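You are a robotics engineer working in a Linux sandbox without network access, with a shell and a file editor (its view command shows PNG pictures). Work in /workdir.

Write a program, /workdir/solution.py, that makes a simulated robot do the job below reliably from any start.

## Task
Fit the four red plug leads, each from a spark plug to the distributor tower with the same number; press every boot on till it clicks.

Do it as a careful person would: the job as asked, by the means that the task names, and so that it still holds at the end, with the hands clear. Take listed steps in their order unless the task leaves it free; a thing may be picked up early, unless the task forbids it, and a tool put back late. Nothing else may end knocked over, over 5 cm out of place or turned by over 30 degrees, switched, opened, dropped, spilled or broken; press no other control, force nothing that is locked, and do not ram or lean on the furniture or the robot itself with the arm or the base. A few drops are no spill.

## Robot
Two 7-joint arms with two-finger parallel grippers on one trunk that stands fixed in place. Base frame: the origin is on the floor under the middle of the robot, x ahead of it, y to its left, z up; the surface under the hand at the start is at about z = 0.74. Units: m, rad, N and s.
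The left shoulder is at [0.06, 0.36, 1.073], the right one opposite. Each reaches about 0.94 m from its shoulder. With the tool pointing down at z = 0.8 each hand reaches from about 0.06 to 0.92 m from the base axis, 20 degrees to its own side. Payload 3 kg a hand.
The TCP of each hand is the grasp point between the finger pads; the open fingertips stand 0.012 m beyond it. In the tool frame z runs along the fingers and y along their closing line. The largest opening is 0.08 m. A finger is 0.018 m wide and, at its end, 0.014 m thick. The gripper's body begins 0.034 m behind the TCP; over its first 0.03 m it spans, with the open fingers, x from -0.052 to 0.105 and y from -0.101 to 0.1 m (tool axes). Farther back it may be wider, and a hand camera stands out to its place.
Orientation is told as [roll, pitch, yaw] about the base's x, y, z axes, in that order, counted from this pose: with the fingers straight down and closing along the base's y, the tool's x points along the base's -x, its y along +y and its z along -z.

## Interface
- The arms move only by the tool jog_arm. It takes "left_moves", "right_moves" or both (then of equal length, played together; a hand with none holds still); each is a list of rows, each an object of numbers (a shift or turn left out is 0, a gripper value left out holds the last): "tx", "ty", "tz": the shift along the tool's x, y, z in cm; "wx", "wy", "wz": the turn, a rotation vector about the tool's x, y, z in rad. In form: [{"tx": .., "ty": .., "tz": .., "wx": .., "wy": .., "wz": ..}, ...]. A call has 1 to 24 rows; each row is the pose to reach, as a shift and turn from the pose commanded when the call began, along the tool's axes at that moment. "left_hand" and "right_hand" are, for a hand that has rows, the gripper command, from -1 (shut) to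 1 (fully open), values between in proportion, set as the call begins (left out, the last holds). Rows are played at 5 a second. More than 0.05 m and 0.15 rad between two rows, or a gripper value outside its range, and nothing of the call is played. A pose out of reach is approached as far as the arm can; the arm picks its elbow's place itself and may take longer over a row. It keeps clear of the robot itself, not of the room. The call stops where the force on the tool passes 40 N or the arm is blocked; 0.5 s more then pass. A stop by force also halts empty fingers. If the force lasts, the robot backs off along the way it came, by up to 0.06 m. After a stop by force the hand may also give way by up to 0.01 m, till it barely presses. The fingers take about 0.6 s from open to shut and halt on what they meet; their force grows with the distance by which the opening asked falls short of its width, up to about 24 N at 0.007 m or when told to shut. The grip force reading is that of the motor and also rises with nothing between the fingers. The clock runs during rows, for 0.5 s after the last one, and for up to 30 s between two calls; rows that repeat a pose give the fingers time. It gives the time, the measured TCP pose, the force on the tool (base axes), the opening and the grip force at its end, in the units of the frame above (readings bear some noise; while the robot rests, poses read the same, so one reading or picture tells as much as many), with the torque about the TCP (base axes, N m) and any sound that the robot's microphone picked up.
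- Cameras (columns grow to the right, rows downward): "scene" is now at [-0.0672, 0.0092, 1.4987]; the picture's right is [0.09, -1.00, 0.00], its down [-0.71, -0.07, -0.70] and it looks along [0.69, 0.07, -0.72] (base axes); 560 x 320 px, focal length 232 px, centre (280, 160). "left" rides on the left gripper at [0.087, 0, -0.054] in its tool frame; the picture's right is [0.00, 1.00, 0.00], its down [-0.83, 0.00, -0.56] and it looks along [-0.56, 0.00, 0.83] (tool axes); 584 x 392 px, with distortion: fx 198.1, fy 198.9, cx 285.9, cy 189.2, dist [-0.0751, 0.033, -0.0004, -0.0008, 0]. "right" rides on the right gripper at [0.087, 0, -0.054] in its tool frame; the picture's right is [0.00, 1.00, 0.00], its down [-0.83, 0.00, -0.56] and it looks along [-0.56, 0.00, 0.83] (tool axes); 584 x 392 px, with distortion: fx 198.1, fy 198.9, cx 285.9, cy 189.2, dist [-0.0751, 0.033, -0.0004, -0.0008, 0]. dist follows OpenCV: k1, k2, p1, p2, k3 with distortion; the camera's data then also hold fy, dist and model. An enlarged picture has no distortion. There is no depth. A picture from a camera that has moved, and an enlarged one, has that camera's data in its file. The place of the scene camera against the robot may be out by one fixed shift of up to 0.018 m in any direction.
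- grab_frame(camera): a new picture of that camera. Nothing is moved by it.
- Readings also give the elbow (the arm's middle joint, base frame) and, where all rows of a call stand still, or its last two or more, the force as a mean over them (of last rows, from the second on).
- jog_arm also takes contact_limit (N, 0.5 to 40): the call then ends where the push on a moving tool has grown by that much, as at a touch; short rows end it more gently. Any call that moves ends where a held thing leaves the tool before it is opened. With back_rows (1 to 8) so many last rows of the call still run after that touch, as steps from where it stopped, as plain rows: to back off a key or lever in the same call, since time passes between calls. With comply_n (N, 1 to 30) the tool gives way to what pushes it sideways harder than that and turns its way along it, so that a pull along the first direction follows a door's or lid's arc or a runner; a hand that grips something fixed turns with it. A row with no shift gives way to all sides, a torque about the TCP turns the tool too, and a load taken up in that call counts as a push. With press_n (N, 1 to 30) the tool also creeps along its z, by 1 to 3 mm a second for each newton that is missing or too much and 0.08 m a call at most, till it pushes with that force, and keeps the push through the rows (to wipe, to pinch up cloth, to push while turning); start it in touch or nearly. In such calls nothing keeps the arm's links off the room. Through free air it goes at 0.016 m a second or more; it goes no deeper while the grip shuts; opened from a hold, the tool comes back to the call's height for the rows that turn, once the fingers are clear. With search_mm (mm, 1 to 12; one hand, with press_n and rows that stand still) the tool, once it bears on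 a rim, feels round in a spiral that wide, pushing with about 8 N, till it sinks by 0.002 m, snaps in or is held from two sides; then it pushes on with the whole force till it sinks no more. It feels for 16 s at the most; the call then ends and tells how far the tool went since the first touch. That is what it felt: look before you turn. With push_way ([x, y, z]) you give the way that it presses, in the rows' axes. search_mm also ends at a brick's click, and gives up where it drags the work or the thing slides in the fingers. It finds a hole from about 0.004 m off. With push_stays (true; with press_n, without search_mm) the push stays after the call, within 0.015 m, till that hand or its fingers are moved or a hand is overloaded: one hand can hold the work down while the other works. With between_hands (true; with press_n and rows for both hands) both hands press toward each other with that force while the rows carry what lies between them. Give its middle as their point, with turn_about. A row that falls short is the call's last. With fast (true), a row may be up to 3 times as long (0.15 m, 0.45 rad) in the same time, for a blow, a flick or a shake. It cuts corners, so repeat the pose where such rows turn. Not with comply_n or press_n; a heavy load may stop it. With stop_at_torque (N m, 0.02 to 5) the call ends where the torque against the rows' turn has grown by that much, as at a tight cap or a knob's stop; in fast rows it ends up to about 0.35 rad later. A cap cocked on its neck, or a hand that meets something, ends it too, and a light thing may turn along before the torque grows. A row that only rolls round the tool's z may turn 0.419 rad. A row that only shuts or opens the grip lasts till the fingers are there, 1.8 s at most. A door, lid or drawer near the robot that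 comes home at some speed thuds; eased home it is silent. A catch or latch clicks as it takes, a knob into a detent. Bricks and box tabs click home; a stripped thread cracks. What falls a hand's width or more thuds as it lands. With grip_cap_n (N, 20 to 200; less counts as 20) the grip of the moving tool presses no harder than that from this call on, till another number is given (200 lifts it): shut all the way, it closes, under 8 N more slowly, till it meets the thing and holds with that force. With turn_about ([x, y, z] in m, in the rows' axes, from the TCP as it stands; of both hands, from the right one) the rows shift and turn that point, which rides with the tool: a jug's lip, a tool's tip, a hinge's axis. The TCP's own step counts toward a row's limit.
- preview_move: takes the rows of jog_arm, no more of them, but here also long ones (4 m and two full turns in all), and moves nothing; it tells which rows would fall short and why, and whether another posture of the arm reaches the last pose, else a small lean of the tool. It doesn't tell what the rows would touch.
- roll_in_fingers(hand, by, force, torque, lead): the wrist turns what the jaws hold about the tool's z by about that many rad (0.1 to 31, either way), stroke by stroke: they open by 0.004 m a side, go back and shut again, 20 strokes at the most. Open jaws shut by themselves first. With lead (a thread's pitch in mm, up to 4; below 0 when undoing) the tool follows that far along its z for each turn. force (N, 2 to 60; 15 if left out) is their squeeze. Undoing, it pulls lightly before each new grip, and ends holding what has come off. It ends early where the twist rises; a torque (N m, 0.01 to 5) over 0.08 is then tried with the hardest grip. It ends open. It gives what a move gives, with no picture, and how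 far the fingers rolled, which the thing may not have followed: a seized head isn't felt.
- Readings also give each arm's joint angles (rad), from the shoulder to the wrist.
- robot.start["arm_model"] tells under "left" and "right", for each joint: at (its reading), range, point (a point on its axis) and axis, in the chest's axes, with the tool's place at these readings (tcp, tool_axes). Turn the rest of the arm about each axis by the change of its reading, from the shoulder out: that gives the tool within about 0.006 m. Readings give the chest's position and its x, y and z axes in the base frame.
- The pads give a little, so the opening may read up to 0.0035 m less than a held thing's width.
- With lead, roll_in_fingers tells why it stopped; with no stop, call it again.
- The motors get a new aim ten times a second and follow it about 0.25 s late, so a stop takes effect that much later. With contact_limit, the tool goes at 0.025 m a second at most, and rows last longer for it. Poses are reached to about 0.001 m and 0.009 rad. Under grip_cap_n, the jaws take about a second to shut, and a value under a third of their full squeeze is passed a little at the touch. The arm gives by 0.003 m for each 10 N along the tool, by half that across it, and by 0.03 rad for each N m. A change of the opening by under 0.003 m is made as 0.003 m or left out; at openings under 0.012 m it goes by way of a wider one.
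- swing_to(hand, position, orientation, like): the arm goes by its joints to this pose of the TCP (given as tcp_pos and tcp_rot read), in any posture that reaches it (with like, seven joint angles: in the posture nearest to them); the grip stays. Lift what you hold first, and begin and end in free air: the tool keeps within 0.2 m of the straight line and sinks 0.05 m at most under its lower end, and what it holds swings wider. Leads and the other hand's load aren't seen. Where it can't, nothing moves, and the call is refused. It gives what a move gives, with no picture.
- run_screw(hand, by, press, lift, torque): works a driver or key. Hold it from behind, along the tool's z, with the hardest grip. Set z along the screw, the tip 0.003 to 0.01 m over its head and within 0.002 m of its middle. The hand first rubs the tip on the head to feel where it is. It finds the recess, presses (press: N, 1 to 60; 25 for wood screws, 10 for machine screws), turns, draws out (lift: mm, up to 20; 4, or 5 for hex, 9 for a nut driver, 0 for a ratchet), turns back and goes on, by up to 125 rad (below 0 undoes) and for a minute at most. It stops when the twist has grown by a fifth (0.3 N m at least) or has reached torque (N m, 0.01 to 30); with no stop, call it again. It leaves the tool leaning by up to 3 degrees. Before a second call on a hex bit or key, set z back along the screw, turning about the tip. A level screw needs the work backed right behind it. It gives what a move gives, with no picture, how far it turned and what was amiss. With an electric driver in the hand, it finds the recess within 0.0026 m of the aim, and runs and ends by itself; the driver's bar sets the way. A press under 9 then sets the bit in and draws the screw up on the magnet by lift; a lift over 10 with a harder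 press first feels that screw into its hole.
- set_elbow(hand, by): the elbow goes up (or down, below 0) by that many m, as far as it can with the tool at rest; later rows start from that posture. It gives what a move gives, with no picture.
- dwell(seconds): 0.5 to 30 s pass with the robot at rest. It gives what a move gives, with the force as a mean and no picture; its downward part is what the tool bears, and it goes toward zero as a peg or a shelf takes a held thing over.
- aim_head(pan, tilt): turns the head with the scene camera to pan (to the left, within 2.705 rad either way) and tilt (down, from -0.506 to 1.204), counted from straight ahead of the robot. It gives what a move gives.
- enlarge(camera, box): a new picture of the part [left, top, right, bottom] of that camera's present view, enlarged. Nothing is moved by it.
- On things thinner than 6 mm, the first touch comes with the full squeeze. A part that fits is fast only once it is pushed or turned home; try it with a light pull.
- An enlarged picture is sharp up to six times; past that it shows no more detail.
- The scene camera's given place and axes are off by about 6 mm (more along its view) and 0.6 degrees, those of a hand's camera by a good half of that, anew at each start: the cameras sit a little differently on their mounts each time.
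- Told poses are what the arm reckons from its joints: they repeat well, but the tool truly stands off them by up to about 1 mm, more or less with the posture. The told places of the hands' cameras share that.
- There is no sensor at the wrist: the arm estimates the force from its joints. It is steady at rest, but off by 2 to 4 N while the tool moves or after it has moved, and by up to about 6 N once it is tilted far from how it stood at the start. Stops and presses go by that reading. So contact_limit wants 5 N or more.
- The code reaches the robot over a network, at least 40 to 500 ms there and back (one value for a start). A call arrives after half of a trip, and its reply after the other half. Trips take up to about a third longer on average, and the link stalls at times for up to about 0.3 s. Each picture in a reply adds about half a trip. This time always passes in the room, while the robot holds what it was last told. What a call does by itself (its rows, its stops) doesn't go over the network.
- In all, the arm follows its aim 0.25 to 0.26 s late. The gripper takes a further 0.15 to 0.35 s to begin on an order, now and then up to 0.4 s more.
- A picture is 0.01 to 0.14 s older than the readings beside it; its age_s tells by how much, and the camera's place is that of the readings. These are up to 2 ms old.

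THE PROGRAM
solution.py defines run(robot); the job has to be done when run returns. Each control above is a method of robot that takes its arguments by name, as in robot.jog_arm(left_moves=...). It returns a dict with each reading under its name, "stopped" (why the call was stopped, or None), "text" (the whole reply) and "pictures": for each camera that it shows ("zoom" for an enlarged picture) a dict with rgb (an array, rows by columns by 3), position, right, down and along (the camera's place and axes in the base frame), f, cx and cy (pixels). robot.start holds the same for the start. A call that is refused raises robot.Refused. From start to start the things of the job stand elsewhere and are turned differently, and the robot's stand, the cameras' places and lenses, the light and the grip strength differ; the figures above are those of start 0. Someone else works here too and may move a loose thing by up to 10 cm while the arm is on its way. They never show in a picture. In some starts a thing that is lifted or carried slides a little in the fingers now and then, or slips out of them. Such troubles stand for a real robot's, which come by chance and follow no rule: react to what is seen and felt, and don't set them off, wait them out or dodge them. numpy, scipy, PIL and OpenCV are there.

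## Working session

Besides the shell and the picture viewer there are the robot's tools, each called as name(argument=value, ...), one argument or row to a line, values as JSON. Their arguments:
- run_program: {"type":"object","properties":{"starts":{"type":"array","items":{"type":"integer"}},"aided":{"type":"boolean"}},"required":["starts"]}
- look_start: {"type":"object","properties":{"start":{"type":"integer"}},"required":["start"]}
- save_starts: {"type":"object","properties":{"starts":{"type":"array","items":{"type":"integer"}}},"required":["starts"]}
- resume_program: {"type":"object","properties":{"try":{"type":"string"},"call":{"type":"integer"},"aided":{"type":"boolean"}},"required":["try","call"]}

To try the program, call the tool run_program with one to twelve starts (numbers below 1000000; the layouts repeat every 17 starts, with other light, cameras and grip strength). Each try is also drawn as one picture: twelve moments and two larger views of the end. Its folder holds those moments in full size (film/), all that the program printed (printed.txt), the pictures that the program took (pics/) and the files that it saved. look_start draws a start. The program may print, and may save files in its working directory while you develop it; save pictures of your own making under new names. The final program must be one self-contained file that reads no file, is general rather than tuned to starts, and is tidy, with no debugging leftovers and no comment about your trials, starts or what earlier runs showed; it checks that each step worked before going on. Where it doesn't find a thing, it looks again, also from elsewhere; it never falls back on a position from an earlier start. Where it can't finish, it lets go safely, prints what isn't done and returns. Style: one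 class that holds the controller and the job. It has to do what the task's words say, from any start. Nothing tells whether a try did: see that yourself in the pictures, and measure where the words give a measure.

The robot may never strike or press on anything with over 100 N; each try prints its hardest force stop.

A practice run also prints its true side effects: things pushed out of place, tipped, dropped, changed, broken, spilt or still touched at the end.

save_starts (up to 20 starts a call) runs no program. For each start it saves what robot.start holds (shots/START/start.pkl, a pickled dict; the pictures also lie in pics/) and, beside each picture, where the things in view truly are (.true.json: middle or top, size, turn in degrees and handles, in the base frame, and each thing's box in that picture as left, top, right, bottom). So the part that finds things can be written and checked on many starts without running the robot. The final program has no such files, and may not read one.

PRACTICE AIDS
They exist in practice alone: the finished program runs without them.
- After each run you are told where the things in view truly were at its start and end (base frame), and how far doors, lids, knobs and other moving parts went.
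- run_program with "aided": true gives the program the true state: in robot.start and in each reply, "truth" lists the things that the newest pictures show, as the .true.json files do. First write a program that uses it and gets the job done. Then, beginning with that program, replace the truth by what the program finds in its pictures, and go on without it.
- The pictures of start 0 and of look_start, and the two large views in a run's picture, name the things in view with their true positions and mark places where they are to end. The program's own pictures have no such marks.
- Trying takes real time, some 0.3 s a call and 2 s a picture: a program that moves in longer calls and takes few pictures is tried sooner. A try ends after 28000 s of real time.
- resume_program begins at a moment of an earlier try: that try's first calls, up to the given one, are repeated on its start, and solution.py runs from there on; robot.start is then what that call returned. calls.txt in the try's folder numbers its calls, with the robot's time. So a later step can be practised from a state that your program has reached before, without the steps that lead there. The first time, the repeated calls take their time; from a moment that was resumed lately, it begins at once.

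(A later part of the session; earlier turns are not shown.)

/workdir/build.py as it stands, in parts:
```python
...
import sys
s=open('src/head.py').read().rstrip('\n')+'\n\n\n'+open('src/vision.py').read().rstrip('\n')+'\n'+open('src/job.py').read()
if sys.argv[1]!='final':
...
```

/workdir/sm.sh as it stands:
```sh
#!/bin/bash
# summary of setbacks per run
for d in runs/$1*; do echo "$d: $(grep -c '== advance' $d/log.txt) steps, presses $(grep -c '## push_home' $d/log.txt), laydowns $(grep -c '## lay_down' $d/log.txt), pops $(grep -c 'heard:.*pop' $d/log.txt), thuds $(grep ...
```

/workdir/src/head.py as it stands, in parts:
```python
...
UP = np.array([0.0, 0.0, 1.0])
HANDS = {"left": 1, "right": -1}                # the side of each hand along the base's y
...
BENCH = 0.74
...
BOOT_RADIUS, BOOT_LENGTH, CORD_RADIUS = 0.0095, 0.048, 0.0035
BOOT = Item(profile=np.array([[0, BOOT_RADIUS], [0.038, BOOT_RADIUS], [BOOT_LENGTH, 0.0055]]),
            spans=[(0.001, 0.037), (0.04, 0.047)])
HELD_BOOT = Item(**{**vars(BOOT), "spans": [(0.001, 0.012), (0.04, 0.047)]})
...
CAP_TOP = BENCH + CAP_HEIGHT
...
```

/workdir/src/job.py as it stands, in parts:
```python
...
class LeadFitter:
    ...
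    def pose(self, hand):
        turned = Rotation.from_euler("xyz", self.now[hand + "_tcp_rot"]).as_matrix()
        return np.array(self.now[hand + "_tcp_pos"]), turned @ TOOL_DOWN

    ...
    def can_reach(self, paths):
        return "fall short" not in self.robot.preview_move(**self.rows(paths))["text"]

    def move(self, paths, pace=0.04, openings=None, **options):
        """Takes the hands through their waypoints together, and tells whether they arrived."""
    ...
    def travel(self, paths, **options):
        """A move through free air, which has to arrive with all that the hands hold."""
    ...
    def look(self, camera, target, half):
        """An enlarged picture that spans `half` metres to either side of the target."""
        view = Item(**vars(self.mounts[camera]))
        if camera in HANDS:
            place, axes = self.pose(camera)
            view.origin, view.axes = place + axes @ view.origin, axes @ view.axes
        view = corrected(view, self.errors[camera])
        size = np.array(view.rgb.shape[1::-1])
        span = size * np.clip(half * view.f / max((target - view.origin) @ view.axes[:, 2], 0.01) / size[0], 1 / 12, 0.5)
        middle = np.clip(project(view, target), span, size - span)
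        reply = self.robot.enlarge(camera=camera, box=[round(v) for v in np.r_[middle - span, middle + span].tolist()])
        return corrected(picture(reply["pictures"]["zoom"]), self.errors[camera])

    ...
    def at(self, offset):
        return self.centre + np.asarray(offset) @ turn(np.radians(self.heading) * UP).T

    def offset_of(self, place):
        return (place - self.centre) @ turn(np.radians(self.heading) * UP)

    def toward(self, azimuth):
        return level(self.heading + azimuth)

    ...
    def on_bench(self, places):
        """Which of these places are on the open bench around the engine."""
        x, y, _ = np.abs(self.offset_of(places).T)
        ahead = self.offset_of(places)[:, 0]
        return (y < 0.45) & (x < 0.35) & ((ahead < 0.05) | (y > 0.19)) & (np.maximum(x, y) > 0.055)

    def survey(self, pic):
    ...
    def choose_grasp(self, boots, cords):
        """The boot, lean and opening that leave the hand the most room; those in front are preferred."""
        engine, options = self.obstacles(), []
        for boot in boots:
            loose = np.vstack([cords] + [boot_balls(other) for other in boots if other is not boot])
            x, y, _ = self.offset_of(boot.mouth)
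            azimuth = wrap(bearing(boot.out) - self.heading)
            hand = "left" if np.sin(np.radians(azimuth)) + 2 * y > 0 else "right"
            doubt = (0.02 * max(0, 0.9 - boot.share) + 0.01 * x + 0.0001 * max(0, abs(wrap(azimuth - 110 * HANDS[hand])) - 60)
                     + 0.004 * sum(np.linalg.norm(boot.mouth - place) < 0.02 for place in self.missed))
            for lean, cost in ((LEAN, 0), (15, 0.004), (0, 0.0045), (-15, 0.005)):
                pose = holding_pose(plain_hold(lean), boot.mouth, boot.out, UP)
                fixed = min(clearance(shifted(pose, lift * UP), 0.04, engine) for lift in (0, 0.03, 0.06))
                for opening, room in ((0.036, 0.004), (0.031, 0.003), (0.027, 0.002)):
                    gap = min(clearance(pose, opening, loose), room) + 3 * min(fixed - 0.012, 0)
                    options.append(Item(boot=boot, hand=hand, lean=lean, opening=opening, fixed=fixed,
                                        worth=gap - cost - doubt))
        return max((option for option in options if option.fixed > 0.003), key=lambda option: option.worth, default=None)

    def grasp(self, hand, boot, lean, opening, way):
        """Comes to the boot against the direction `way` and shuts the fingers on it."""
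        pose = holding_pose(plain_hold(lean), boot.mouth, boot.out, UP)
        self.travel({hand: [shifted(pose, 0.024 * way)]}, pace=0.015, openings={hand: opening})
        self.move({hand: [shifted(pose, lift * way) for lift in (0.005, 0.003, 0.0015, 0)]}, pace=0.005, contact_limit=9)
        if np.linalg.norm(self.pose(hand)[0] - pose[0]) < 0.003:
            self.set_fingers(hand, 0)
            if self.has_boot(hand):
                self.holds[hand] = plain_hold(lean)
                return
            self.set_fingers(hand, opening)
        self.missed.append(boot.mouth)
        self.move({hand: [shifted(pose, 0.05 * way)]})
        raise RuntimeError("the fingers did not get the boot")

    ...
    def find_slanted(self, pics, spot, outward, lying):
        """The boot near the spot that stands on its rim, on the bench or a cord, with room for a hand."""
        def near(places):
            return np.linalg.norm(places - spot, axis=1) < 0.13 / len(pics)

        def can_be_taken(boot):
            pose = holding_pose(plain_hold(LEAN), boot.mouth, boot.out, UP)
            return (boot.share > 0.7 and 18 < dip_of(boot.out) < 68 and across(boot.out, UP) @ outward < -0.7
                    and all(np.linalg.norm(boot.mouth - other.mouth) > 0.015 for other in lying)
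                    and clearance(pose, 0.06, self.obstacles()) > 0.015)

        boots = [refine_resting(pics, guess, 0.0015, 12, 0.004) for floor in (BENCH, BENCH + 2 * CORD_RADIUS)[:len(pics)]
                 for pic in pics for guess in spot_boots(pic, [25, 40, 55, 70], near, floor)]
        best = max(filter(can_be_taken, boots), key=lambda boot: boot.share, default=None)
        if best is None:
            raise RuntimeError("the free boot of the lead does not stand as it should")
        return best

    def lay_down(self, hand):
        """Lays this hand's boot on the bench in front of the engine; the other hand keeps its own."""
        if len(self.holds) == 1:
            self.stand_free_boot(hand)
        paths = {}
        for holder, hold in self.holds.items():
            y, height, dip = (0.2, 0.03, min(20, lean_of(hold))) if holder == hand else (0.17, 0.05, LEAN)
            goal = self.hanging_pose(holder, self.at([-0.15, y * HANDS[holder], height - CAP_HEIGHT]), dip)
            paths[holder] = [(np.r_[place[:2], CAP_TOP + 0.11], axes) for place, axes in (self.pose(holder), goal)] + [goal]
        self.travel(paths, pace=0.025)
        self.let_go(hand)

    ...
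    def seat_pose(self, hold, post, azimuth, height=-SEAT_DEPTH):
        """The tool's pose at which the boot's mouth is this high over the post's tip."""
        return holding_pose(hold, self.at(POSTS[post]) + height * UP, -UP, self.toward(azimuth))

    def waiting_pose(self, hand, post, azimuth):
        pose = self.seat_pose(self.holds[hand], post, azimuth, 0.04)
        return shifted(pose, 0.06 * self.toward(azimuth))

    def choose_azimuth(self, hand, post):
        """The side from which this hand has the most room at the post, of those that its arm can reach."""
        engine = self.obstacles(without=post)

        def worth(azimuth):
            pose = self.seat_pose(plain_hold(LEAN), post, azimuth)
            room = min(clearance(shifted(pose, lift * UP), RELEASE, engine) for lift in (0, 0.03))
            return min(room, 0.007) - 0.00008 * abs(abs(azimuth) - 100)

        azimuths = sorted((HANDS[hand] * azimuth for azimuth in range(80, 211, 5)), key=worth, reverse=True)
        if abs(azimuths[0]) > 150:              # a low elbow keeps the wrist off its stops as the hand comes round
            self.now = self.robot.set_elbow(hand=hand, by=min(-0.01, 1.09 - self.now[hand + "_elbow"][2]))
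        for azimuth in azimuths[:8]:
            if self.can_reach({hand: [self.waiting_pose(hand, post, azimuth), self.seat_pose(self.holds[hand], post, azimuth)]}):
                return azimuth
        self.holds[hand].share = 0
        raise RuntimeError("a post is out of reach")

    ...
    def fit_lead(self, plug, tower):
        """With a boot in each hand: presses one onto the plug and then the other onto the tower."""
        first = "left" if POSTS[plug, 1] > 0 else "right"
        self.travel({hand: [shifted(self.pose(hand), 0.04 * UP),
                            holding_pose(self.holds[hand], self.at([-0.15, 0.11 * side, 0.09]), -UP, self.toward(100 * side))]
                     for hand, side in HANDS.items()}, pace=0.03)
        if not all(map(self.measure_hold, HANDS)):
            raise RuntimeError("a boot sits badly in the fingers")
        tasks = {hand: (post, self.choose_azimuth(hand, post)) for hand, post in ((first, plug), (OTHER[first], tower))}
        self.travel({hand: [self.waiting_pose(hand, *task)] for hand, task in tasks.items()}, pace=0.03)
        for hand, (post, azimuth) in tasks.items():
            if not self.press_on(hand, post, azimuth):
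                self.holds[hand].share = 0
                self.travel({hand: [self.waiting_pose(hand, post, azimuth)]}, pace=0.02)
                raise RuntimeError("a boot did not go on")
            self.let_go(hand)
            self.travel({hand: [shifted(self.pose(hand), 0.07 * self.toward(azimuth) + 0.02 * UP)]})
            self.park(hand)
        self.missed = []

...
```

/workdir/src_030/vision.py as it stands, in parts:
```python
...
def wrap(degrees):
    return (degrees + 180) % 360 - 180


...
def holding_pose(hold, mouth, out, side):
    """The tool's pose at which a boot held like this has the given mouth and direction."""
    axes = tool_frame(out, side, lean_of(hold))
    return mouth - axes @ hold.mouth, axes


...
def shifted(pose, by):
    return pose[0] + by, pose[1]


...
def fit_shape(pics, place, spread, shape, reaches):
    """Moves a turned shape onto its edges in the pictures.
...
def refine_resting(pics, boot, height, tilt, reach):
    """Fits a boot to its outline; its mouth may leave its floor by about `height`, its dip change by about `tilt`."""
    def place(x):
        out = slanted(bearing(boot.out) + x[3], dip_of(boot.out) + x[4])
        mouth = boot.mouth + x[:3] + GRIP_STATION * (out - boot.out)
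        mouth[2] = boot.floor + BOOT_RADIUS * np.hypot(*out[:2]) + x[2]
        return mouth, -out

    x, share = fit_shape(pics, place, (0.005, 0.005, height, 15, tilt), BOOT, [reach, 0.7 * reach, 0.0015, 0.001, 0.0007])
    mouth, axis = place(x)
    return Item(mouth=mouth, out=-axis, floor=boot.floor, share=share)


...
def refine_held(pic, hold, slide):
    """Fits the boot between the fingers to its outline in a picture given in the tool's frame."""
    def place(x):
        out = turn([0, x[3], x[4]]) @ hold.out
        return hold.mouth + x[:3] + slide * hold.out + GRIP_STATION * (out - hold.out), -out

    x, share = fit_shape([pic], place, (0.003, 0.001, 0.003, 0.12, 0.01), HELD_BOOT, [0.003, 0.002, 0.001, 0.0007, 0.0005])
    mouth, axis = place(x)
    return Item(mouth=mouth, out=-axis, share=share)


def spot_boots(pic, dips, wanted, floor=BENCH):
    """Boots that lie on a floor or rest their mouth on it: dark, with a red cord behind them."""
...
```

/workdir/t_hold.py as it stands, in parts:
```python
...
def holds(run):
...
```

```bash
cd /workdir && python3 - <<'E'
def rep(a,b):
    global s
    assert s.count(a)==1,a
    s=s.replace(a,b)
s=open('src/vision.py').read()
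rep('''    x, share = fit_shape(pics, place, (0.005, 0.005, height, 15, tilt), BOOT, [reach, 0.7 * reach, 0.0015, 0.001, 0.0007])
''','''    reaches = reach, 0.7 * reach, 0.0015, 0.001, 0.0007
    x, share = fit_shape(pics, place, (0.005, 0.005, height, 15, tilt), BOOT, reaches)
''')
rep('''    x, share = fit_shape([pic], place, (0.003, 0.001, 0.003, 0.12, 0.01), HELD_BOOT, [0.003, 0.002, 0.001, 0.0007, 0.0005])
''','''    reaches = 0.003, 0.002, 0.001, 0.0007, 0.0005
    x, share = fit_shape([pic], place, (0.003, 0.001, 0.003, 0.12, 0.01), HELD_BOOT, reaches)
''')
open('src/vision.py','w').write(s)
s=open('src/job.py').read()
rep('''        span = size * np.clip(half * view.f / max((target - view.origin) @ view.axes[:, 2], 0.01) / size[0], 1 / 12, 0.5)
''','''        depth = max((target - view.origin) @ view.axes[:, 2], 0.01)
        span = size * np.clip(half * view.f / depth / size[0], 1 / 12, 0.5)
''')
rep('''            doubt = (0.02 * max(0, 0.9 - boot.share) + 0.01 * x + 0.0001 * max(0, abs(wrap(azimuth - 110 * HANDS[hand])) - 60)
''','''            twist = abs(wrap(azimuth - 110 * HANDS[hand]))
            doubt = (0.02 * max(0, 0.9 - boot.share) + 0.01 * x + 0.0001 * max(0, twist - 60)
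''')
rep('''        return max((option for option in options if option.fixed > 0.003), key=lambda option: option.worth, default=None)
''','''        return max(options, key=lambda option: option.worth, default=None)
''')
rep('''                    options.append(Item(boot=boot, hand=hand, lean=lean, opening=opening, fixed=fixed,
                                        worth=gap - cost - doubt))
''','''                    if fixed > 0.003:
                        options.append(Item(boot=boot, hand=hand, lean=lean, opening=opening, worth=gap - cost - doubt))
''')
rep('''        self.move({hand: [shifted(pose, lift * way) for lift in (0.005, 0.003, 0.0015, 0)]}, pace=0.005, contact_limit=9)
''','''        approach = [shifted(pose, lift * way) for lift in (0.005, 0.003, 0.0015, 0)]
        self.move({hand: approach}, pace=0.005, contact_limit=9)
''')
rep('''        boots = [refine_resting(pics, guess, 0.0015, 12, 0.004) for floor in (BENCH, BENCH + 2 * CORD_RADIUS)[:len(pics)]
                 for pic in pics for guess in spot_boots(pic, [25, 40, 55, 70], near, floor)]
''','''        floors = (BENCH, BENCH + 2 * CORD_RADIUS)[:len(pics)]       # it takes two views to tell the height
        boots = [refine_resting(pics, guess, 0.0015, 12, 0.004)
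                 for floor in floors for pic in pics for guess in spot_boots(pic, [25, 40, 55, 70], near, floor)]
''')
rep('''            paths[holder] = [(np.r_[place[:2], CAP_TOP + 0.11], axes) for place, axes in (self.pose(holder), goal)] + [goal]
''','''            over = [(np.r_[place[:2], CAP_TOP + 0.11], axes) for place, axes in (self.pose(holder), goal)]
            paths[holder] = over + [goal]
''')
rep('''            if self.can_reach({hand: [self.waiting_pose(hand, post, azimuth), self.seat_pose(self.holds[hand], post, azimuth)]}):
''','''            way = [self.waiting_pose(hand, post, azimuth), self.seat_pose(self.holds[hand], post, azimuth)]
            if self.can_reach({hand: way}):
''')
rep('''        self.travel({hand: [shifted(self.pose(hand), 0.04 * UP),
                            holding_pose(self.holds[hand], self.at([-0.15, 0.11 * side, 0.09]), -UP, self.toward(100 * side))]
                     for hand, side in HANDS.items()}, pace=0.03)
''','''        upright = {hand: holding_pose(self.holds[hand], self.at([-0.15, 0.11 * side, 0.09]), -UP,
                                      self.toward(100 * side)) for hand, side in HANDS.items()}
        self.travel({hand: [shifted(self.pose(hand), 0.04 * UP), upright[hand]] for hand in HANDS}, pace=0.03)
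''')
rep('''        x, y, _ = np.abs(self.offset_of(places).T)
        ahead = self.offset_of(places)[:, 0]
        return (y < 0.45) & (x < 0.35) & ((ahead < 0.05) | (y > 0.19)) & (np.maximum(x, y) > 0.055)
''','''        offsets = self.offset_of(places)
        x, y, _ = np.abs(offsets.T)
        return (y < 0.45) & (x < 0.35) & ((offsets[:, 0] < 0.05) | (y > 0.19)) & (np.maximum(x, y) > 0.055)
''')
open('src/job.py','w').write(s)
E
awk 'length>120{print FILENAME":"FNR": "length": "$0}' src/head.py src/vision.py src/job.py; python3 build.py dev
```

```text
(no output)
```

run_program(
  starts=[121,122,123,124,125,126,127,128,129,130,131,132],
)

```text
start 121: the program ran to its end; ended at 350 s after 214 calls; force stops 0; side effects: none; picture: runs/035_start121/film.png
truly, at the start (base frame, m): plug lead middle [0.509, 0.017, 0.745]; lead boot middle [0.533, 0.202, 0.749], turned -7.0 degrees; lead boot middle [0.485, -0.169, 0.749], turned 172.0 degrees; plug lead middle [0.56, -0.052, 0.745]; lead boot middle [0.569, 0.135, 0.749], turned -2.0 degrees; lead boot middle [0.551, -0.239, 0.749], turned 176.0 degrees; plug lead middle [0.611, -0.024, 0.745]; lead boot middle [0.611, 0.163, 0.749], turned 0.0 degrees; lead boot middle [0.611, -0.211, 0.749], turned 179.0 degrees; plug lead middle [0.696, 0.024, 0.749]; lead boot middle [0.711, 0.21, 0.75], turned 176.0 degrees; lead boot middle [0.702, -0.163, 0.749], turned 3.0 degrees; red tape gun middle [0.652, 0.374, 0.769], turned 10.0 degrees; sold label middle [0.858, 0.31, 0.815], turned -90.0 degrees; label feeder middle [0.884, 0.31, 0.777], turned -90.0 degrees
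truly, at the end (base frame, m): plug lead middle [0.774, -0.03, 0.959]; lead boot middle [0.734, 0.004, 0.863], turned -66.0 degrees; lead boot middle [0.813, -0.058, 0.856], turned -117.0 degrees; plug lead middle [0.775, -0.084, 0.957]; lead boot middle [0.734, -0.043, 0.863], turned 21.0 degrees; lead boot middle [0.813, -0.134, 0.856], turned -104.0 degrees; plug lead middle [0.752, -0.008, 0.957]; lead boot middle [0.813, 0.019, 0.856], turned -73.0 degrees; lead boot middle [0.688, -0.043, 0.863], turned -110.0 degrees; plug lead middle [0.747, 0.053, 0.956]; lead boot middle [0.813, 0.095, 0.857], turned 167.0 degrees; lead boot middle [0.688, 0.003, 0.864], turned -71.0 degrees; red tape gun middle [0.652, 0.374, 0.769], turned 10.0 degrees; sold label middle [0.858, 0.31, 0.815], turned -90.0 degrees; caliper pad middle [0.665, -0.545, 0.78], turned -90.0 degrees; caliper pad middle [0.617, -0.545, 0.78], turned -90.0 degrees
truly, parts that move: shipping carton right wall turns from 90 (shut) to 0 (open) degrees: 2 at the start, 2 to 2 on the way, 2 at the end; shipping carton right top flap turns from 90 (shut) to 0 (open) degrees: -0 at the start, -0 to -0 on the way, -0 at the end
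Setback: the free boot of the lead does not stand as it should.
All four leads are fitted.

start 122: the program ran to its end; ended at 315 s after 206 calls; force stops 0; side effects: none; picture: runs/035_start122/film.png
truly, at the start (base frame, m): plug lead middle [0.459, -0.035, 0.745]; lead boot middle [0.435, 0.15, 0.749], turned 8.0 degrees; lead boot middle [0.482, -0.221, 0.749], turned -174.0 degrees; plug lead middle [0.515, -0.057, 0.745]; lead boot middle [0.508, 0.13, 0.749], turned 2.0 degrees; lead boot middle [0.521, -0.244, 0.749], turned -179.0 degrees; plug lead middle [0.561, -0.074, 0.745]; lead boot middle [0.561, 0.113, 0.749], turned 0.0 degrees; lead boot middle [0.561, -0.261, 0.749], turned 179.0 degrees; plug lead middle [0.616, -0.047, 0.745]; lead boot middle [0.619, 0.14, 0.749], turned -1.0 degrees; lead boot middle [0.612, -0.234, 0.749], turned 178.0 degrees; red tape gun middle [0.602, 0.324, 0.769], turned 10.0 degrees; sold label middle [0.808, 0.26, 0.815], turned -90.0 degrees
truly, at the end (base frame, m): plug lead middle [0.724, -0.08, 0.959]; lead boot middle [0.684, -0.047, 0.863], turned -77.0 degrees; lead boot middle [0.763, -0.108, 0.856], turned -112.0 degrees; plug lead middle [0.728, -0.135, 0.957]; lead boot middle [0.684, -0.093, 0.864], turned 14.0 degrees; lead boot middle [0.763, -0.184, 0.856], turned -121.0 degrees; plug lead middle [0.704, -0.058, 0.957]; lead boot middle [0.763, -0.031, 0.856], turned -59.0 degrees; lead boot middle [0.638, -0.093, 0.863], turned -114.0 degrees; plug lead middle [0.707, -0.002, 0.954]; lead boot middle [0.763, 0.045, 0.856], turned -60.0 degrees; lead boot middle [0.638, -0.047, 0.863], turned 163.0 degrees; red tape gun middle [0.602, 0.324, 0.769], turned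 10.0 degrees; sold label middle [0.808, 0.26, 0.815], turned -90.0 degrees; caliper pad middle [0.615, -0.595, 0.78], turned -90.0 degrees; caliper pad middle [0.567, -0.595, 0.78], turned -90.0 degrees
truly, parts that move: shipping carton right wall turns from 90 (shut) to 0 (open) degrees: 2 at the start, 2 to 2 on the way, 2 at the end; shipping carton right bottom flap turns from 90 (shut) to 0 (open) degrees: -0 at the start, -0 to -0 on the way, -0 at the end; shipping carton right top flap turns from 90 (shut) to 0 (open) degrees: -0 at the start, -0 to -0 on the way, -0 at the end
All four leads are fitted.

start 123: the program ran to its end; ended at 560 s after 272 calls; force stops 0; side effects: none; picture: runs/035_start123/film.png
truly, at the start (base frame, m): plug lead middle [0.516, -0.112, 0.745]; lead boot middle [0.524, 0.075, 0.749], turned -2.0 degrees; lead boot middle [0.507, -0.299, 0.749], turned 177.0 degrees; plug lead middle [0.587, -0.05, 0.745]; lead boot middle [0.598, 0.136, 0.749], turned -3.0 degrees; lead boot middle [0.575, -0.237, 0.749], turned 176.0 degrees; plug lead middle [0.695, -0.067, 0.749]; lead boot middle [0.705, 0.119, 0.75], turned 178.0 degrees; lead boot middle [0.698, -0.255, 0.749], turned 1.0 degrees; plug lead middle [0.647, -0.129, 0.745]; lead boot middle [0.657, 0.058, 0.749], turned -3.0 degrees; lead boot middle [0.636, -0.316, 0.749], turned 176.0 degrees; red tape gun middle [0.652, 0.274, 0.769], turned 10.0 degrees; sold label middle [0.858, 0.21, 0.815], turned -90.0 degrees
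truly, at the end (base frame, m): plug lead middle [0.774, -0.131, 0.959]; lead boot middle [0.734, -0.097, 0.863], turned -69.0 degrees; lead boot middle [0.813, -0.158, 0.856], turned -117.0 degrees; plug lead middle [0.777, -0.186, 0.958]; lead boot middle [0.734, -0.143, 0.864], turned 7.0 degrees; lead boot middle [0.813, -0.234, 0.856], turned -101.0 degrees; plug lead middle [0.746, -0.047, 0.956]; lead boot middle [0.813, -0.006, 0.856], turned 168.0 degrees; lead boot middle [0.688, -0.097, 0.864], turned -78.0 degrees; plug lead middle [0.753, -0.11, 0.957]; lead boot middle [0.813, -0.082, 0.856], turned -75.0 degrees; lead boot middle [0.688, -0.143, 0.863], turned -124.0 degrees; red tape gun middle [0.652, 0.274, 0.769], turned 10.0 degrees; sold label middle [0.858, 0.21, 0.815], turned -90.0 degrees; caliper pad middle [0.665, -0.645, 0.78], turned -90.0 degrees; caliper pad middle [0.617, -0.645, 0.78], turned -90.0 degrees
truly, parts that move: shipping carton right wall turns from 90 (shut) to 0 (open) degrees: 2 at the start, 2 to 2 on the way, 2 at the end; shipping carton right top flap turns from 90 (shut) to 0 (open) degrees: -0 at the start, -0 to -0 on the way, -0 at the end
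Setback: the free boot of the lead does not stand as it should.
Setback: a post is out of reach.
All four leads are fitted.

start 124: the program ran to its end; ended at 406 s after 221 calls; force stops 0; side effects: none; picture: runs/035_start124/film.png
truly, at the start (base frame, m): plug lead middle [0.533, -0.005, 0.745]; lead boot middle [0.534, 0.182, 0.749], turned 0.0 degrees; lead boot middle [0.531, -0.192, 0.749], turned 179.0 degrees; plug lead middle [0.574, -0.012, 0.745]; lead boot middle [0.574, 0.175, 0.749], turned 0.0 degrees; lead boot middle [0.574, -0.199, 0.749], turned 179.0 degrees; plug lead middle [0.611, -0.024, 0.745]; lead boot middle [0.611, 0.163, 0.749], turned 0.0 degrees; lead boot middle [0.611, -0.211, 0.749], turned 179.0 degrees; plug lead middle [0.662, 0.014, 0.745]; lead boot middle [0.69, 0.199, 0.749], turned -12.0 degrees; lead boot middle [0.65, -0.172, 0.749], turned 178.0 degrees
truly, at the end (base frame, m): plug lead middle [0.774, -0.03, 0.959]; lead boot middle [0.734, 0.003, 0.863], turned -76.0 degrees; lead boot middle [0.813, -0.058, 0.856], turned -110.0 degrees; plug lead middle [0.776, -0.085, 0.958]; lead boot middle [0.734, -0.043, 0.864], turned 18.0 degrees; lead boot middle [0.813, -0.134, 0.856], turned -103.0 degrees; plug lead middle [0.751, -0.009, 0.957]; lead boot middle [0.813, 0.018, 0.856], turned -79.0 degrees; lead boot middle [0.688, -0.043, 0.863], turned -102.0 degrees; plug lead middle [0.756, 0.047, 0.954]; lead boot middle [0.813, 0.094, 0.856], turned -80.0 degrees; lead boot middle [0.688, 0.003, 0.863], turned 174.0 degrees; red tape gun middle [0.652, 0.374, 0.769], turned 10.0 degrees; sold label middle [0.858, 0.31, 0.815], turned -90.0 degrees; caliper pad middle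 [0.665, -0.545, 0.78], turned -90.0 degrees; caliper pad middle [0.617, -0.545, 0.78], turned -90.0 degrees
truly, parts that move: shipping carton right wall turns from 90 (shut) to 0 (open) degrees: 2 at the start, 2 to 2 on the way, 2 at the end
Setback: the free boot of the lead does not stand as it should.
Setback: the free boot of the lead does not stand as it should.
All four leads are fitted.

start 125: the program ran to its end; ended at 349 s after 213 calls; force stops 0; side effects: none; picture: runs/035_start125/film.png
truly, at the start (base frame, m): plug lead middle [0.449, 0.073, 0.745]; lead boot middle [0.434, 0.26, 0.749], turned 5.0 degrees; lead boot middle [0.463, -0.113, 0.749], turned -176.0 degrees; plug lead middle [0.577, 0.143, 0.745]; lead boot middle [0.516, 0.32, 0.749], turned 19.0 degrees; lead boot middle [0.638, -0.034, 0.749], turned -163.0 degrees; plug lead middle [0.557, 0.066, 0.745]; lead boot middle [0.56, 0.253, 0.75], turned -29.0 degrees; lead boot middle [0.558, -0.121, 0.749], turned -180.0 degrees; plug lead middle [0.671, 0.154, 0.75]; lead boot middle [0.645, 0.338, 0.75], turned 6.0 degrees; lead boot middle [0.67, -0.033, 0.75], turned 179.0 degrees; red tape gun middle [0.602, 0.474, 0.769], turned 10.0 degrees; pad shim middle [0.665, -0.445, 0.786], turned -90.0 degrees; pad shim middle [0.707, -0.445, 0.786], turned -90.0 degrees; caliper pad middle [0.615, -0.445, 0.78], turned -90.0 degrees
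truly, at the end (base frame, m): plug lead middle [0.723, 0.068, 0.959]; lead boot middle [0.684, 0.103, 0.863], turned -77.0 degrees; lead boot middle [0.763, 0.042, 0.856], turned -117.0 degrees; plug lead middle [0.703, 0.091, 0.957]; lead boot middle [0.763, 0.118, 0.856], turned -77.0 degrees; lead boot middle [0.638, 0.057, 0.864], turned -112.0 degrees; plug lead middle [0.724, 0.016, 0.958]; lead boot middle [0.684, 0.057, 0.863], turned 21.0 degrees; lead boot middle [0.763, -0.034, 0.857], turned -105.0 degrees; plug lead middle [0.699, 0.153, 0.954]; lead boot middle [0.763, 0.195, 0.856], turned 76.0 degrees; lead boot middle [0.638, 0.103, 0.863], turned 21.0 degrees; red tape gun middle [0.602, 0.474, 0.769], turned 10.0 degrees; sold label middle [0.808, 0.41, 0.815], turned -90.0 degrees; caliper pad middle [0.615, -0.445, 0.78], turned -90.0 degrees; caliper pad middle [0.567, -0.445, 0.78], turned -90.0 degrees
truly, parts that move: shipping carton right wall turns from 90 (shut) to 0 (open) degrees: 2 at the start, 2 to 2 on the way, 2 at the end
Setback: the free boot of the lead does not stand as it should.
All four leads are fitted.

start 126: the program ran to its end; ended at 436 s after 265 calls; force stops 0; side effects: none; picture: runs/035_start126/film.png
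truly, at the start (base frame, m): plug lead middle [0.462, -0.001, 0.745]; lead boot middle [0.439, 0.184, 0.749], turned 7.0 degrees; lead boot middle [0.484, -0.187, 0.749], turned -174.0 degrees; plug lead middle [0.509, 0.067, 0.745]; lead boot middle [0.513, 0.254, 0.749], turned -1.0 degrees; lead boot middle [0.505, -0.12, 0.749], turned 178.0 degrees; plug lead middle [0.602, 0.024, 0.745]; lead boot middle [0.557, 0.205, 0.749], turned 11.0 degrees; lead boot middle [0.661, -0.153, 0.749], turned -161.0 degrees; plug lead middle [0.614, 0.078, 0.748]; lead boot middle [0.617, 0.265, 0.749], turned 0.0 degrees; lead boot middle [0.589, -0.107, 0.749], turned 171.0 degrees; red tape gun middle [0.602, 0.424, 0.769], turned 10.0 degrees; sold label middle [0.808, 0.36, 0.815], turned -90.0 degrees; caliper pad middle [0.567, -0.495, 0.78], turned -90.0 degrees; caliper pad middle [0.615, -0.495, 0.78], turned -90.0 degrees
truly, at the end (base frame, m): plug lead middle [0.723, 0.018, 0.959]; lead boot middle [0.684, 0.054, 0.863], turned -75.0 degrees; lead boot middle [0.763, -0.008, 0.856], turned -119.0 degrees; plug lead middle [0.726, -0.034, 0.957]; lead boot middle [0.684, 0.008, 0.863], turned 8.0 degrees; lead boot middle [0.763, -0.084, 0.856], turned -98.0 degrees; plug lead middle [0.703, 0.041, 0.957]; lead boot middle [0.763, 0.069, 0.856], turned -65.0 degrees; lead boot middle [0.638, 0.007, 0.863], turned -110.0 degrees; plug lead middle [0.704, 0.098, 0.954]; lead boot middle [0.763, 0.144, 0.856], turned -63.0 degrees; lead boot middle [0.637, 0.053, 0.863], turned 147.0 degrees; red tape gun middle [0.602, 0.424, 0.769], turned 10.0 degrees; sold label middle [0.808, 0.36, 0.815], turned -90.0 degrees; caliper pad middle [0.615, -0.495,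 0.78], turned -90.0 degrees; caliper pad middle [0.567, -0.495, 0.78], turned -90.0 degrees
truly, parts that move: shipping carton right wall turns from 90 (shut) to 0 (open) degrees: 2 at the start, 2 to 2 on the way, 2 at the end; shipping carton right bottom flap turns from 90 (shut) to 0 (open) degrees: -0 at the start, -0 to -0 on the way, -0 at the end
Setback: the free boot of the lead does not stand as it should.
Setback: the free boot of the lead does not stand as it should.
Setback: a post is out of reach.
All four leads are fitted.

start 127: the program ran to its end; ended at 365 s after 207 calls; force stops 0; side effects: none; picture: runs/035_start127/film.png
truly, at the start (base frame, m): plug lead middle [0.498, 0.039, 0.745]; lead boot middle [0.5, 0.226, 0.749], turned 0.0 degrees; lead boot middle [0.496, -0.149, 0.749], turned 179.0 degrees; plug lead middle [0.553, 0.012, 0.745]; lead boot middle [0.54, 0.199, 0.749], turned 4.0 degrees; lead boot middle [0.565, -0.175, 0.749], turned -177.0 degrees; plug lead middle [0.602, -0.058, 0.745]; lead boot middle [0.606, 0.129, 0.749], turned -1.0 degrees; lead boot middle [0.597, -0.245, 0.749], turned 178.0 degrees; plug lead middle [0.695, -0.015, 0.751]; lead boot middle [0.723, 0.17, 0.749], turned 171.0 degrees; lead boot middle [0.69, -0.202, 0.75], turned -1.0 degrees; caliper pad middle [0.617, -0.545, 0.78], turned -90.0 degrees
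truly, at the end (base frame, m): plug lead middle [0.774, -0.03, 0.959]; lead boot middle [0.734, 0.004, 0.864], turned -78.0 degrees; lead boot middle [0.813, -0.058, 0.856], turned -107.0 degrees; plug lead middle [0.775, -0.086, 0.958]; lead boot middle [0.733, -0.043, 0.863], turned 5.0 degrees; lead boot middle [0.813, -0.134, 0.856], turned -95.0 degrees; plug lead middle [0.753, -0.007, 0.957]; lead boot middle [0.813, 0.019, 0.856], turned -59.0 degrees; lead boot middle [0.688, -0.043, 0.863], turned -102.0 degrees; plug lead middle [0.746, 0.055, 0.955]; lead boot middle [0.813, 0.095, 0.856], turned 169.0 degrees; lead boot middle [0.688, 0.004, 0.864], turned -75.0 degrees; red tape gun middle [0.652, 0.374, 0.769], turned 10.0 degrees; sold label middle [0.858, 0.31, 0.815], turned -90.0 degrees; caliper pad middle [0.665, -0.545, 0.78], turned -90.0 degrees; caliper pad middle [0.617, -0.545, 0.78], turned -90.0 degrees
truly, parts that move: shipping carton right wall turns from 90 (shut) to 0 (open) degrees: 2 at the start, 2 to 2 on the way, 2 at the end
All four leads are fitted.

start 128: the program ran to its end; ended at 392 s after 237 calls; force stops 0; side effects: none; picture: runs/035_start128/film.png
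truly, at the start (base frame, m): plug lead middle [0.459, -0.041, 0.745]; lead boot middle [0.433, 0.145, 0.749], turned 8.0 degrees; lead boot middle [0.485, -0.226, 0.749], turned -173.0 degrees; plug lead middle [0.52, -0.078, 0.745]; lead boot middle [0.515, 0.109, 0.749], turned 2.0 degrees; lead boot middle [0.524, -0.265, 0.749], turned -179.0 degrees; plug lead middle [0.628, 0.017, 0.748]; lead boot middle [0.629, 0.204, 0.749], turned 1.0 degrees; lead boot middle [0.617, -0.17, 0.75], turned -176.0 degrees; plug lead middle [0.68, -0.004, 0.75]; lead boot middle [0.665, 0.182, 0.749], turned 4.0 degrees; lead boot middle [0.681, -0.192, 0.75], turned -179.0 degrees; sold label middle [0.808, 0.26, 0.815], turned -90.0 degrees; red tape gun middle [0.602, 0.324, 0.769], turned 10.0 degrees; label feeder middle [0.834, 0.26, 0.777], turned -90.0 degrees
truly, at the end (base frame, m): plug lead middle [0.723, -0.081, 0.959]; lead boot middle [0.684, -0.047, 0.864], turned -76.0 degrees; lead boot middle [0.763, -0.108, 0.856], turned -112.0 degrees; plug lead middle [0.726, -0.135, 0.958]; lead boot middle [0.684, -0.093, 0.864], turned 13.0 degrees; lead boot middle [0.763, -0.184, 0.857], turned -104.0 degrees; plug lead middle [0.704, -0.058, 0.957]; lead boot middle [0.763, -0.032, 0.857], turned -62.0 degrees; lead boot middle [0.638, -0.093, 0.863], turned -127.0 degrees; plug lead middle [0.706, -0.002, 0.955]; lead boot middle [0.763, 0.044, 0.857], turned -16.0 degrees; lead boot middle [0.638, -0.047, 0.864], turned 116.0 degrees; red tape gun middle [0.602, 0.324, 0.769], turned 10.0 degrees; sold label middle [0.808, 0.26, 0.815], turned -90.0 degrees; caliper pad middle [0.615, -0.595, 0.78], turned -90.0 degrees; caliper pad middle [0.567, -0.595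, 0.78], turned -90.0 degrees
truly, parts that move: shipping carton right wall turns from 90 (shut) to 0 (open) degrees: 2 at the start, 2 to 2 on the way, 2 at the end; shipping carton right bottom flap turns from 90 (shut) to 0 (open) degrees: -0 at the start, -0 to -0 on the way, -0 at the end; shipping carton right top flap turns from 90 (shut) to 0 (open) degrees: -0 at the start, -0 to -0 on the way, -0 at the end
Setback: the free boot of the lead does not stand as it should.
All four leads are fitted.

start 129: the program ran to its end; ended at 400 s after 245 calls; force stops 2, the hardest at 40 N; side effects: none; picture: runs/035_start129/film.png
truly, at the start (base frame, m): plug lead middle [0.47, 0.088, 0.745]; lead boot middle [0.475, 0.274, 0.749], turned -1.0 degrees; lead boot middle [0.463, -0.099, 0.749], turned 177.0 degrees; plug lead middle [0.518, 0.013, 0.745]; lead boot middle [0.523, 0.2, 0.749], turned -1.0 degrees; lead boot middle [0.512, -0.174, 0.749], turned 177.0 degrees; plug lead middle [0.561, 0.026, 0.745]; lead boot middle [0.561, 0.213, 0.749], turned 0.0 degrees; lead boot middle [0.561, -0.161, 0.749], turned 179.0 degrees; plug lead middle [0.603, 0.006, 0.745]; lead boot middle [0.613, 0.193, 0.751], turned -154.0 degrees; lead boot middle [0.587, -0.18, 0.751], turned -38.0 degrees; red tape gun middle [0.602, 0.424, 0.769], turned 10.0 degrees; sold label middle [0.808, 0.36, 0.815], turned -90.0 degrees; caliper pad middle [0.615, -0.495, 0.78], turned -90.0 degrees; caliper pad middle [0.567, -0.495, 0.78], turned -90.0 degrees
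truly, at the end (base frame, m): plug lead middle [0.724, 0.02, 0.96]; lead boot middle [0.684, 0.054, 0.864], turned -68.0 degrees; lead boot middle [0.763, -0.008, 0.859], turned -119.0 degrees; plug lead middle [0.726, -0.034, 0.958]; lead boot middle [0.684, 0.007, 0.863], turned 12.0 degrees; lead boot middle [0.763, -0.084, 0.857], turned -103.0 degrees; plug lead middle [0.703, 0.042, 0.957]; lead boot middle [0.763, 0.068, 0.856], turned -62.0 degrees; lead boot middle [0.638, 0.007, 0.864], turned -115.0 degrees; plug lead middle [0.696, 0.103, 0.955]; lead boot middle [0.763, 0.145, 0.856], turned 122.0 degrees; lead boot middle [0.638, 0.053, 0.863], turned -33.0 degrees; red tape gun middle [0.602, 0.424, 0.769], turned 10.0 degrees; sold label middle [0.808, 0.36, 0.815], turned -90.0 degrees; caliper pad middle [0.615, -0.495, 0.78], turned -90.0 degrees; caliper pad middle [0.567, -0.495, 0.78], turned -90.0 degrees
truly, parts that move: shipping carton right wall turns from 90 (shut) to 0 (open) degrees: 2 at the start, 2 to 2 on the way, 2 at the end
Setback: the free boot of the lead does not stand as it should.
All four leads are fitted.

start 130: the program ran to its end; ended at 397 s after 231 calls; force stops 0; side effects: none; picture: runs/035_start130/film.png
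truly, at the start (base frame, m): plug lead middle [0.504, -0.148, 0.745]; lead boot middle [0.488, 0.038, 0.749], turned 5.0 degrees; lead boot middle [0.519, -0.335, 0.749], turned -176.0 degrees; plug lead middle [0.567, -0.099, 0.745]; lead boot middle [0.572, 0.088, 0.749], turned -1.0 degrees; lead boot middle [0.562, -0.286, 0.749], turned 177.0 degrees; plug lead middle [0.69, -0.136, 0.748]; lead boot middle [0.69, 0.051, 0.75], turned -173.0 degrees; lead boot middle [0.693, -0.323, 0.749], turned -1.0 degrees; plug lead middle [0.693, -0.073, 0.751]; lead boot middle [0.728, 0.111, 0.749], turned 171.0 degrees; lead boot middle [0.666, -0.258, 0.749], turned -9.0 degrees; red tape gun middle [0.652, 0.274, 0.769], turned 10.0 degrees; sold label middle [0.858, 0.21, 0.815], turned -90.0 degrees; label feeder middle [0.884, 0.21, 0.777], turned -90.0 degrees; shipping carton right wall middle [0.633, 0.475, 0.745], turned to 2.0 degrees (shut 90.0, open 0.0)
truly, at the end (base frame, m): plug lead middle [0.774, -0.13, 0.959]; lead boot middle [0.734, -0.097, 0.863], turned -81.0 degrees; lead boot middle [0.813, -0.158, 0.856], turned -111.0 degrees; plug lead middle [0.776, -0.185, 0.958]; lead boot middle [0.734, -0.143, 0.863], turned 12.0 degrees; lead boot middle [0.813, -0.234, 0.856], turned -98.0 degrees; plug lead middle [0.755, -0.053, 0.954]; lead boot middle [0.813, -0.006, 0.856], turned -65.0 degrees; lead boot middle [0.688, -0.097, 0.863], turned 147.0 degrees; plug lead middle [0.744, -0.109, 0.957]; lead boot middle [0.813, -0.082, 0.856], turned 179.0 degrees; lead boot middle [0.688, -0.144, 0.864], turned -7.0 degrees; red tape gun middle [0.652, 0.274, 0.769], turned 10.0 degrees; sold label middle [0.858, 0.21, 0.815], turned -90.0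 degrees; caliper pad middle [0.665, -0.645, 0.78], turned -90.0 degrees; caliper pad middle [0.617, -0.645, 0.78], turned -90.0 degrees
truly, parts that move: shipping carton right wall turns from 90 (shut) to 0 (open) degrees: 2 at the start, 2 to 2 on the way, 2 at the end; shipping carton right bottom flap turns from 90 (shut) to 0 (open) degrees: -0 at the start, -0 to -0 on the way, -0 at the end; shipping carton right top flap turns from 90 (shut) to 0 (open) degrees: -0 at the start, -0 to -0 on the way, -0 at the end
Setback: the free boot of the lead does not stand as it should.
All four leads are fitted.

start 131: the program ran to its end; ended at 10 s after 6 calls; force stops 0; side effects: none; picture: runs/035_start131/film.png
truly, at the start (base frame, m): plug lead middle [0.512, -0.029, 0.748]; lead boot middle [0.486, 0.154, 0.75], turned 14.0 degrees; lead boot middle [0.512, -0.216, 0.75], turned -179.0 degrees; plug lead middle [0.516, 0.04, 0.748]; lead boot middle [0.493, 0.226, 0.749], turned 3.0 degrees; lead boot middle [0.553, -0.143, 0.749], turned -165.0 degrees; plug lead middle [0.593, -0.06, 0.745]; lead boot middle [0.606, 0.127, 0.749], turned -3.0 degrees; lead boot middle [0.58, -0.247, 0.749], turned 175.0 degrees; plug lead middle [0.654, 0.034, 0.745]; lead boot middle [0.643, 0.22, 0.749], turned 4.0 degrees; lead boot middle [0.664, -0.153, 0.749], turned -178.0 degrees; red tape gun middle [0.652, 0.374, 0.769], turned 10.0 degrees; sold label middle [0.858, 0.31, 0.815], turned -90.0 degrees; label feeder middle [0.884, 0.31, 0.777], turned -90.0 degrees; caliper pad middle [0.617, -0.545, 0.78], turned -90.0 degrees
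truly, at the end (base frame, m): plug lead middle [0.512, -0.029, 0.748]; lead boot middle [0.486, 0.154, 0.75], turned 14.0 degrees; lead boot middle [0.512, -0.216, 0.75], turned -179.0 degrees; plug lead middle [0.516, 0.04, 0.748]; lead boot middle [0.493, 0.226, 0.749], turned 3.0 degrees; lead boot middle [0.553, -0.143, 0.749], turned -165.0 degrees; plug lead middle [0.593, -0.06, 0.745]; lead boot middle [0.606, 0.127, 0.749], turned -3.0 degrees; lead boot middle [0.58, -0.247, 0.749], turned 175.0 degrees; plug lead middle [0.654, 0.034, 0.745]; lead boot middle [0.643, 0.22, 0.749], turned 4.0 degrees; lead boot middle [0.664, -0.153, 0.749], turned -178.0 degrees; red tape gun middle [0.652, 0.374, 0.769], turned 10.0 degrees; sold label middle [0.858, 0.31, 0.815], turned -90.0 degrees; caliper pad middle [0.665, -0.545, 0.78], turned -90.0 degrees; caliper pad middle [0.617, -0.545, 0.78], turned -90.0 degrees
Setback: it found no way there; nothing moved.
Not fitted: leads [1, 2, 3, 4].

start 132: the program ran to its end; ended at 372 s after 184 calls; force stops 0; side effects: none; picture: runs/035_start132/film.png
truly, at the start (base frame, m): plug lead middle [0.516, -0.025, 0.745]; lead boot middle [0.497, 0.161, 0.749], turned 6.0 degrees; lead boot middle [0.535, -0.211, 0.749], turned -175.0 degrees; plug lead middle [0.57, 0.01, 0.745]; lead boot middle [0.566, 0.197, 0.749], turned 2.0 degrees; lead boot middle [0.574, -0.177, 0.749], turned -180.0 degrees; plug lead middle [0.697, -0.027, 0.749]; lead boot middle [0.713, 0.158, 0.75], turned -176.0 degrees; lead boot middle [0.713, -0.213, 0.75], turned -12.0 degrees; plug lead middle [0.657, 0.007, 0.745]; lead boot middle [0.657, 0.194, 0.749], turned 0.0 degrees; lead boot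 middle [0.656, -0.18, 0.749], turned 179.0 degrees; red tape gun middle [0.652, 0.374, 0.769], turned 10.0 degrees; sold label middle [0.858, 0.31, 0.815], turned -90.0 degrees
truly, at the end (base frame, m): plug lead middle [0.775, -0.032, 0.959]; lead boot middle [0.734, 0.004, 0.863], turned -76.0 degrees; lead boot middle [0.813, -0.058, 0.856], turned -129.0 degrees; plug lead middle [0.777, -0.084, 0.957]; lead boot middle [0.734, -0.043, 0.863], turned 16.0 degrees; lead boot middle [0.813, -0.134, 0.856], turned -111.0 degrees; plug lead middle [0.697, -0.027, 0.749]; lead boot middle [0.713, 0.158, 0.75], turned -176.0 degrees; lead boot middle [0.713, -0.213, 0.75], turned -12.0 degrees; plug lead middle [0.755, -0.009, 0.957]; lead boot middle [0.813, 0.018, 0.856], turned -59.0 degrees; lead boot middle [0.688, -0.043, 0.863], turned -122.0 degrees; red tape gun middle [0.652, 0.374, 0.769], turned 10.0 degrees; sold label middle [0.858, 0.31, 0.815], turned -90.0 degrees; caliper pad middle [0.665, -0.545, 0.78], turned -90.0 degrees; caliper pad middle [0.617, -0.545, 0.78], turned -90.0 degrees
truly, parts that move: shipping carton right wall turns from 90 (shut) to 0 (open) degrees: 2 at the start, 2 to 2 on the way, 2 at the end
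Setback: the free boot of the lead does not stand as it should.
Setback: the free boot of the lead does not stand as it should.
Setback: no loose lead is to be seen within reach.
Setback: no loose lead is to be seen within reach.
Setback: no loose lead is to be seen within reach.
Setback: no loose lead is to be seen within reach.
Setback: no loose lead is to be seen within reach.
Setback: no loose lead is to be seen within reach.
Setback: no loose lead is to be seen within reach.
Setback: no loose lead is to be seen within reach.
Not fitted: leads [1].
```

```bash
cd /workdir && ./sm.sh 035
```

```text
runs/035_start121: 15 steps, presses 8, laydowns 1, pops 0, thuds 0, minlean 29.1
  !! take_far_boot RuntimeError('the free boot of the lead does not stand as it should')
runs/035_start122: 14 steps, presses 8, laydowns 1, pops 0, thuds 0, minlean 38.5
runs/035_start123: 20 steps, presses 8, laydowns 3, pops 0, thuds 0, minlean 33.3
  !! take_far_boot RuntimeError('the free boot of the lead does not stand as it should')
  !! fit_lead RuntimeError('a post is out of reach')
runs/035_start124: 16 steps, presses 8, laydowns 1, pops 0, thuds 0, minlean 41.5
  !! take_far_boot RuntimeError('the free boot of the lead does not stand as it should')
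  !! take_far_boot RuntimeError('the free boot of the lead does not stand as it should')
runs/035_start125: 15 steps, presses 8, laydowns 1, pops 0, thuds 0, minlean 38.3
  !! take_far_boot RuntimeError('the free boot of the lead does not stand as it should')
runs/035_start126: 21 steps, presses 8, laydowns 3, pops 0, thuds 0, minlean 41.9
  !! take_far_boot RuntimeError('the free boot of the lead does not stand as it should')
  !! take_far_boot RuntimeError('the free boot of the lead does not stand as it should')
  !! fit_lead RuntimeError('a post is out of reach')
runs/035_start127: 14 steps, presses 8, laydowns 1, pops 0, thuds 0, minlean 40.9
runs/035_start128: 17 steps, presses 8, laydowns 2, pops 0, thuds 0, minlean 40.6
  !! take_far_boot RuntimeError('the free boot of the lead does not stand as it should')
runs/035_start129: 17 steps, presses 10, laydowns 2, pops 0, thuds 0, minlean 34.4
  !! take_far_boot RuntimeError('the free boot of the lead does not stand as it should')
runs/035_start130: 17 steps, presses 8, laydowns 2, pops 0, thuds 0, minlean 39.2
  !! take_far_boot RuntimeError('the free boot of the lead does not stand as it should')
runs/035_start131: 0 steps, presses 0, laydowns 0, pops 0, thuds 0, minlean 
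runs/035_start132: 21 steps, presses 6, laydowns 1, pops 0, thuds 0, minlean 40.5
  !! take_far_boot RuntimeError('the free boot of the lead does not stand as it should')
  !! take_far_boot RuntimeError('the free boot of the lead does not stand as it should')
  !! take_boot RuntimeError('no loose lead is to be seen within reach')
  !! take_boot RuntimeError('no loose lead is to be seen within reach')
  !! take_boot RuntimeError('no loose lead is to be seen within reach')
  !! take_boot RuntimeError('no loose lead is to be seen within reach')
  !! take_boot RuntimeError('no loose lead is to be seen within reach')
  !! take_boot RuntimeError('no loose lead is to be seen within reach')
  !! take_boot RuntimeError('no loose lead is to be seen within reach')
  !! take_boot RuntimeError('no loose lead is to be seen within reach')
```

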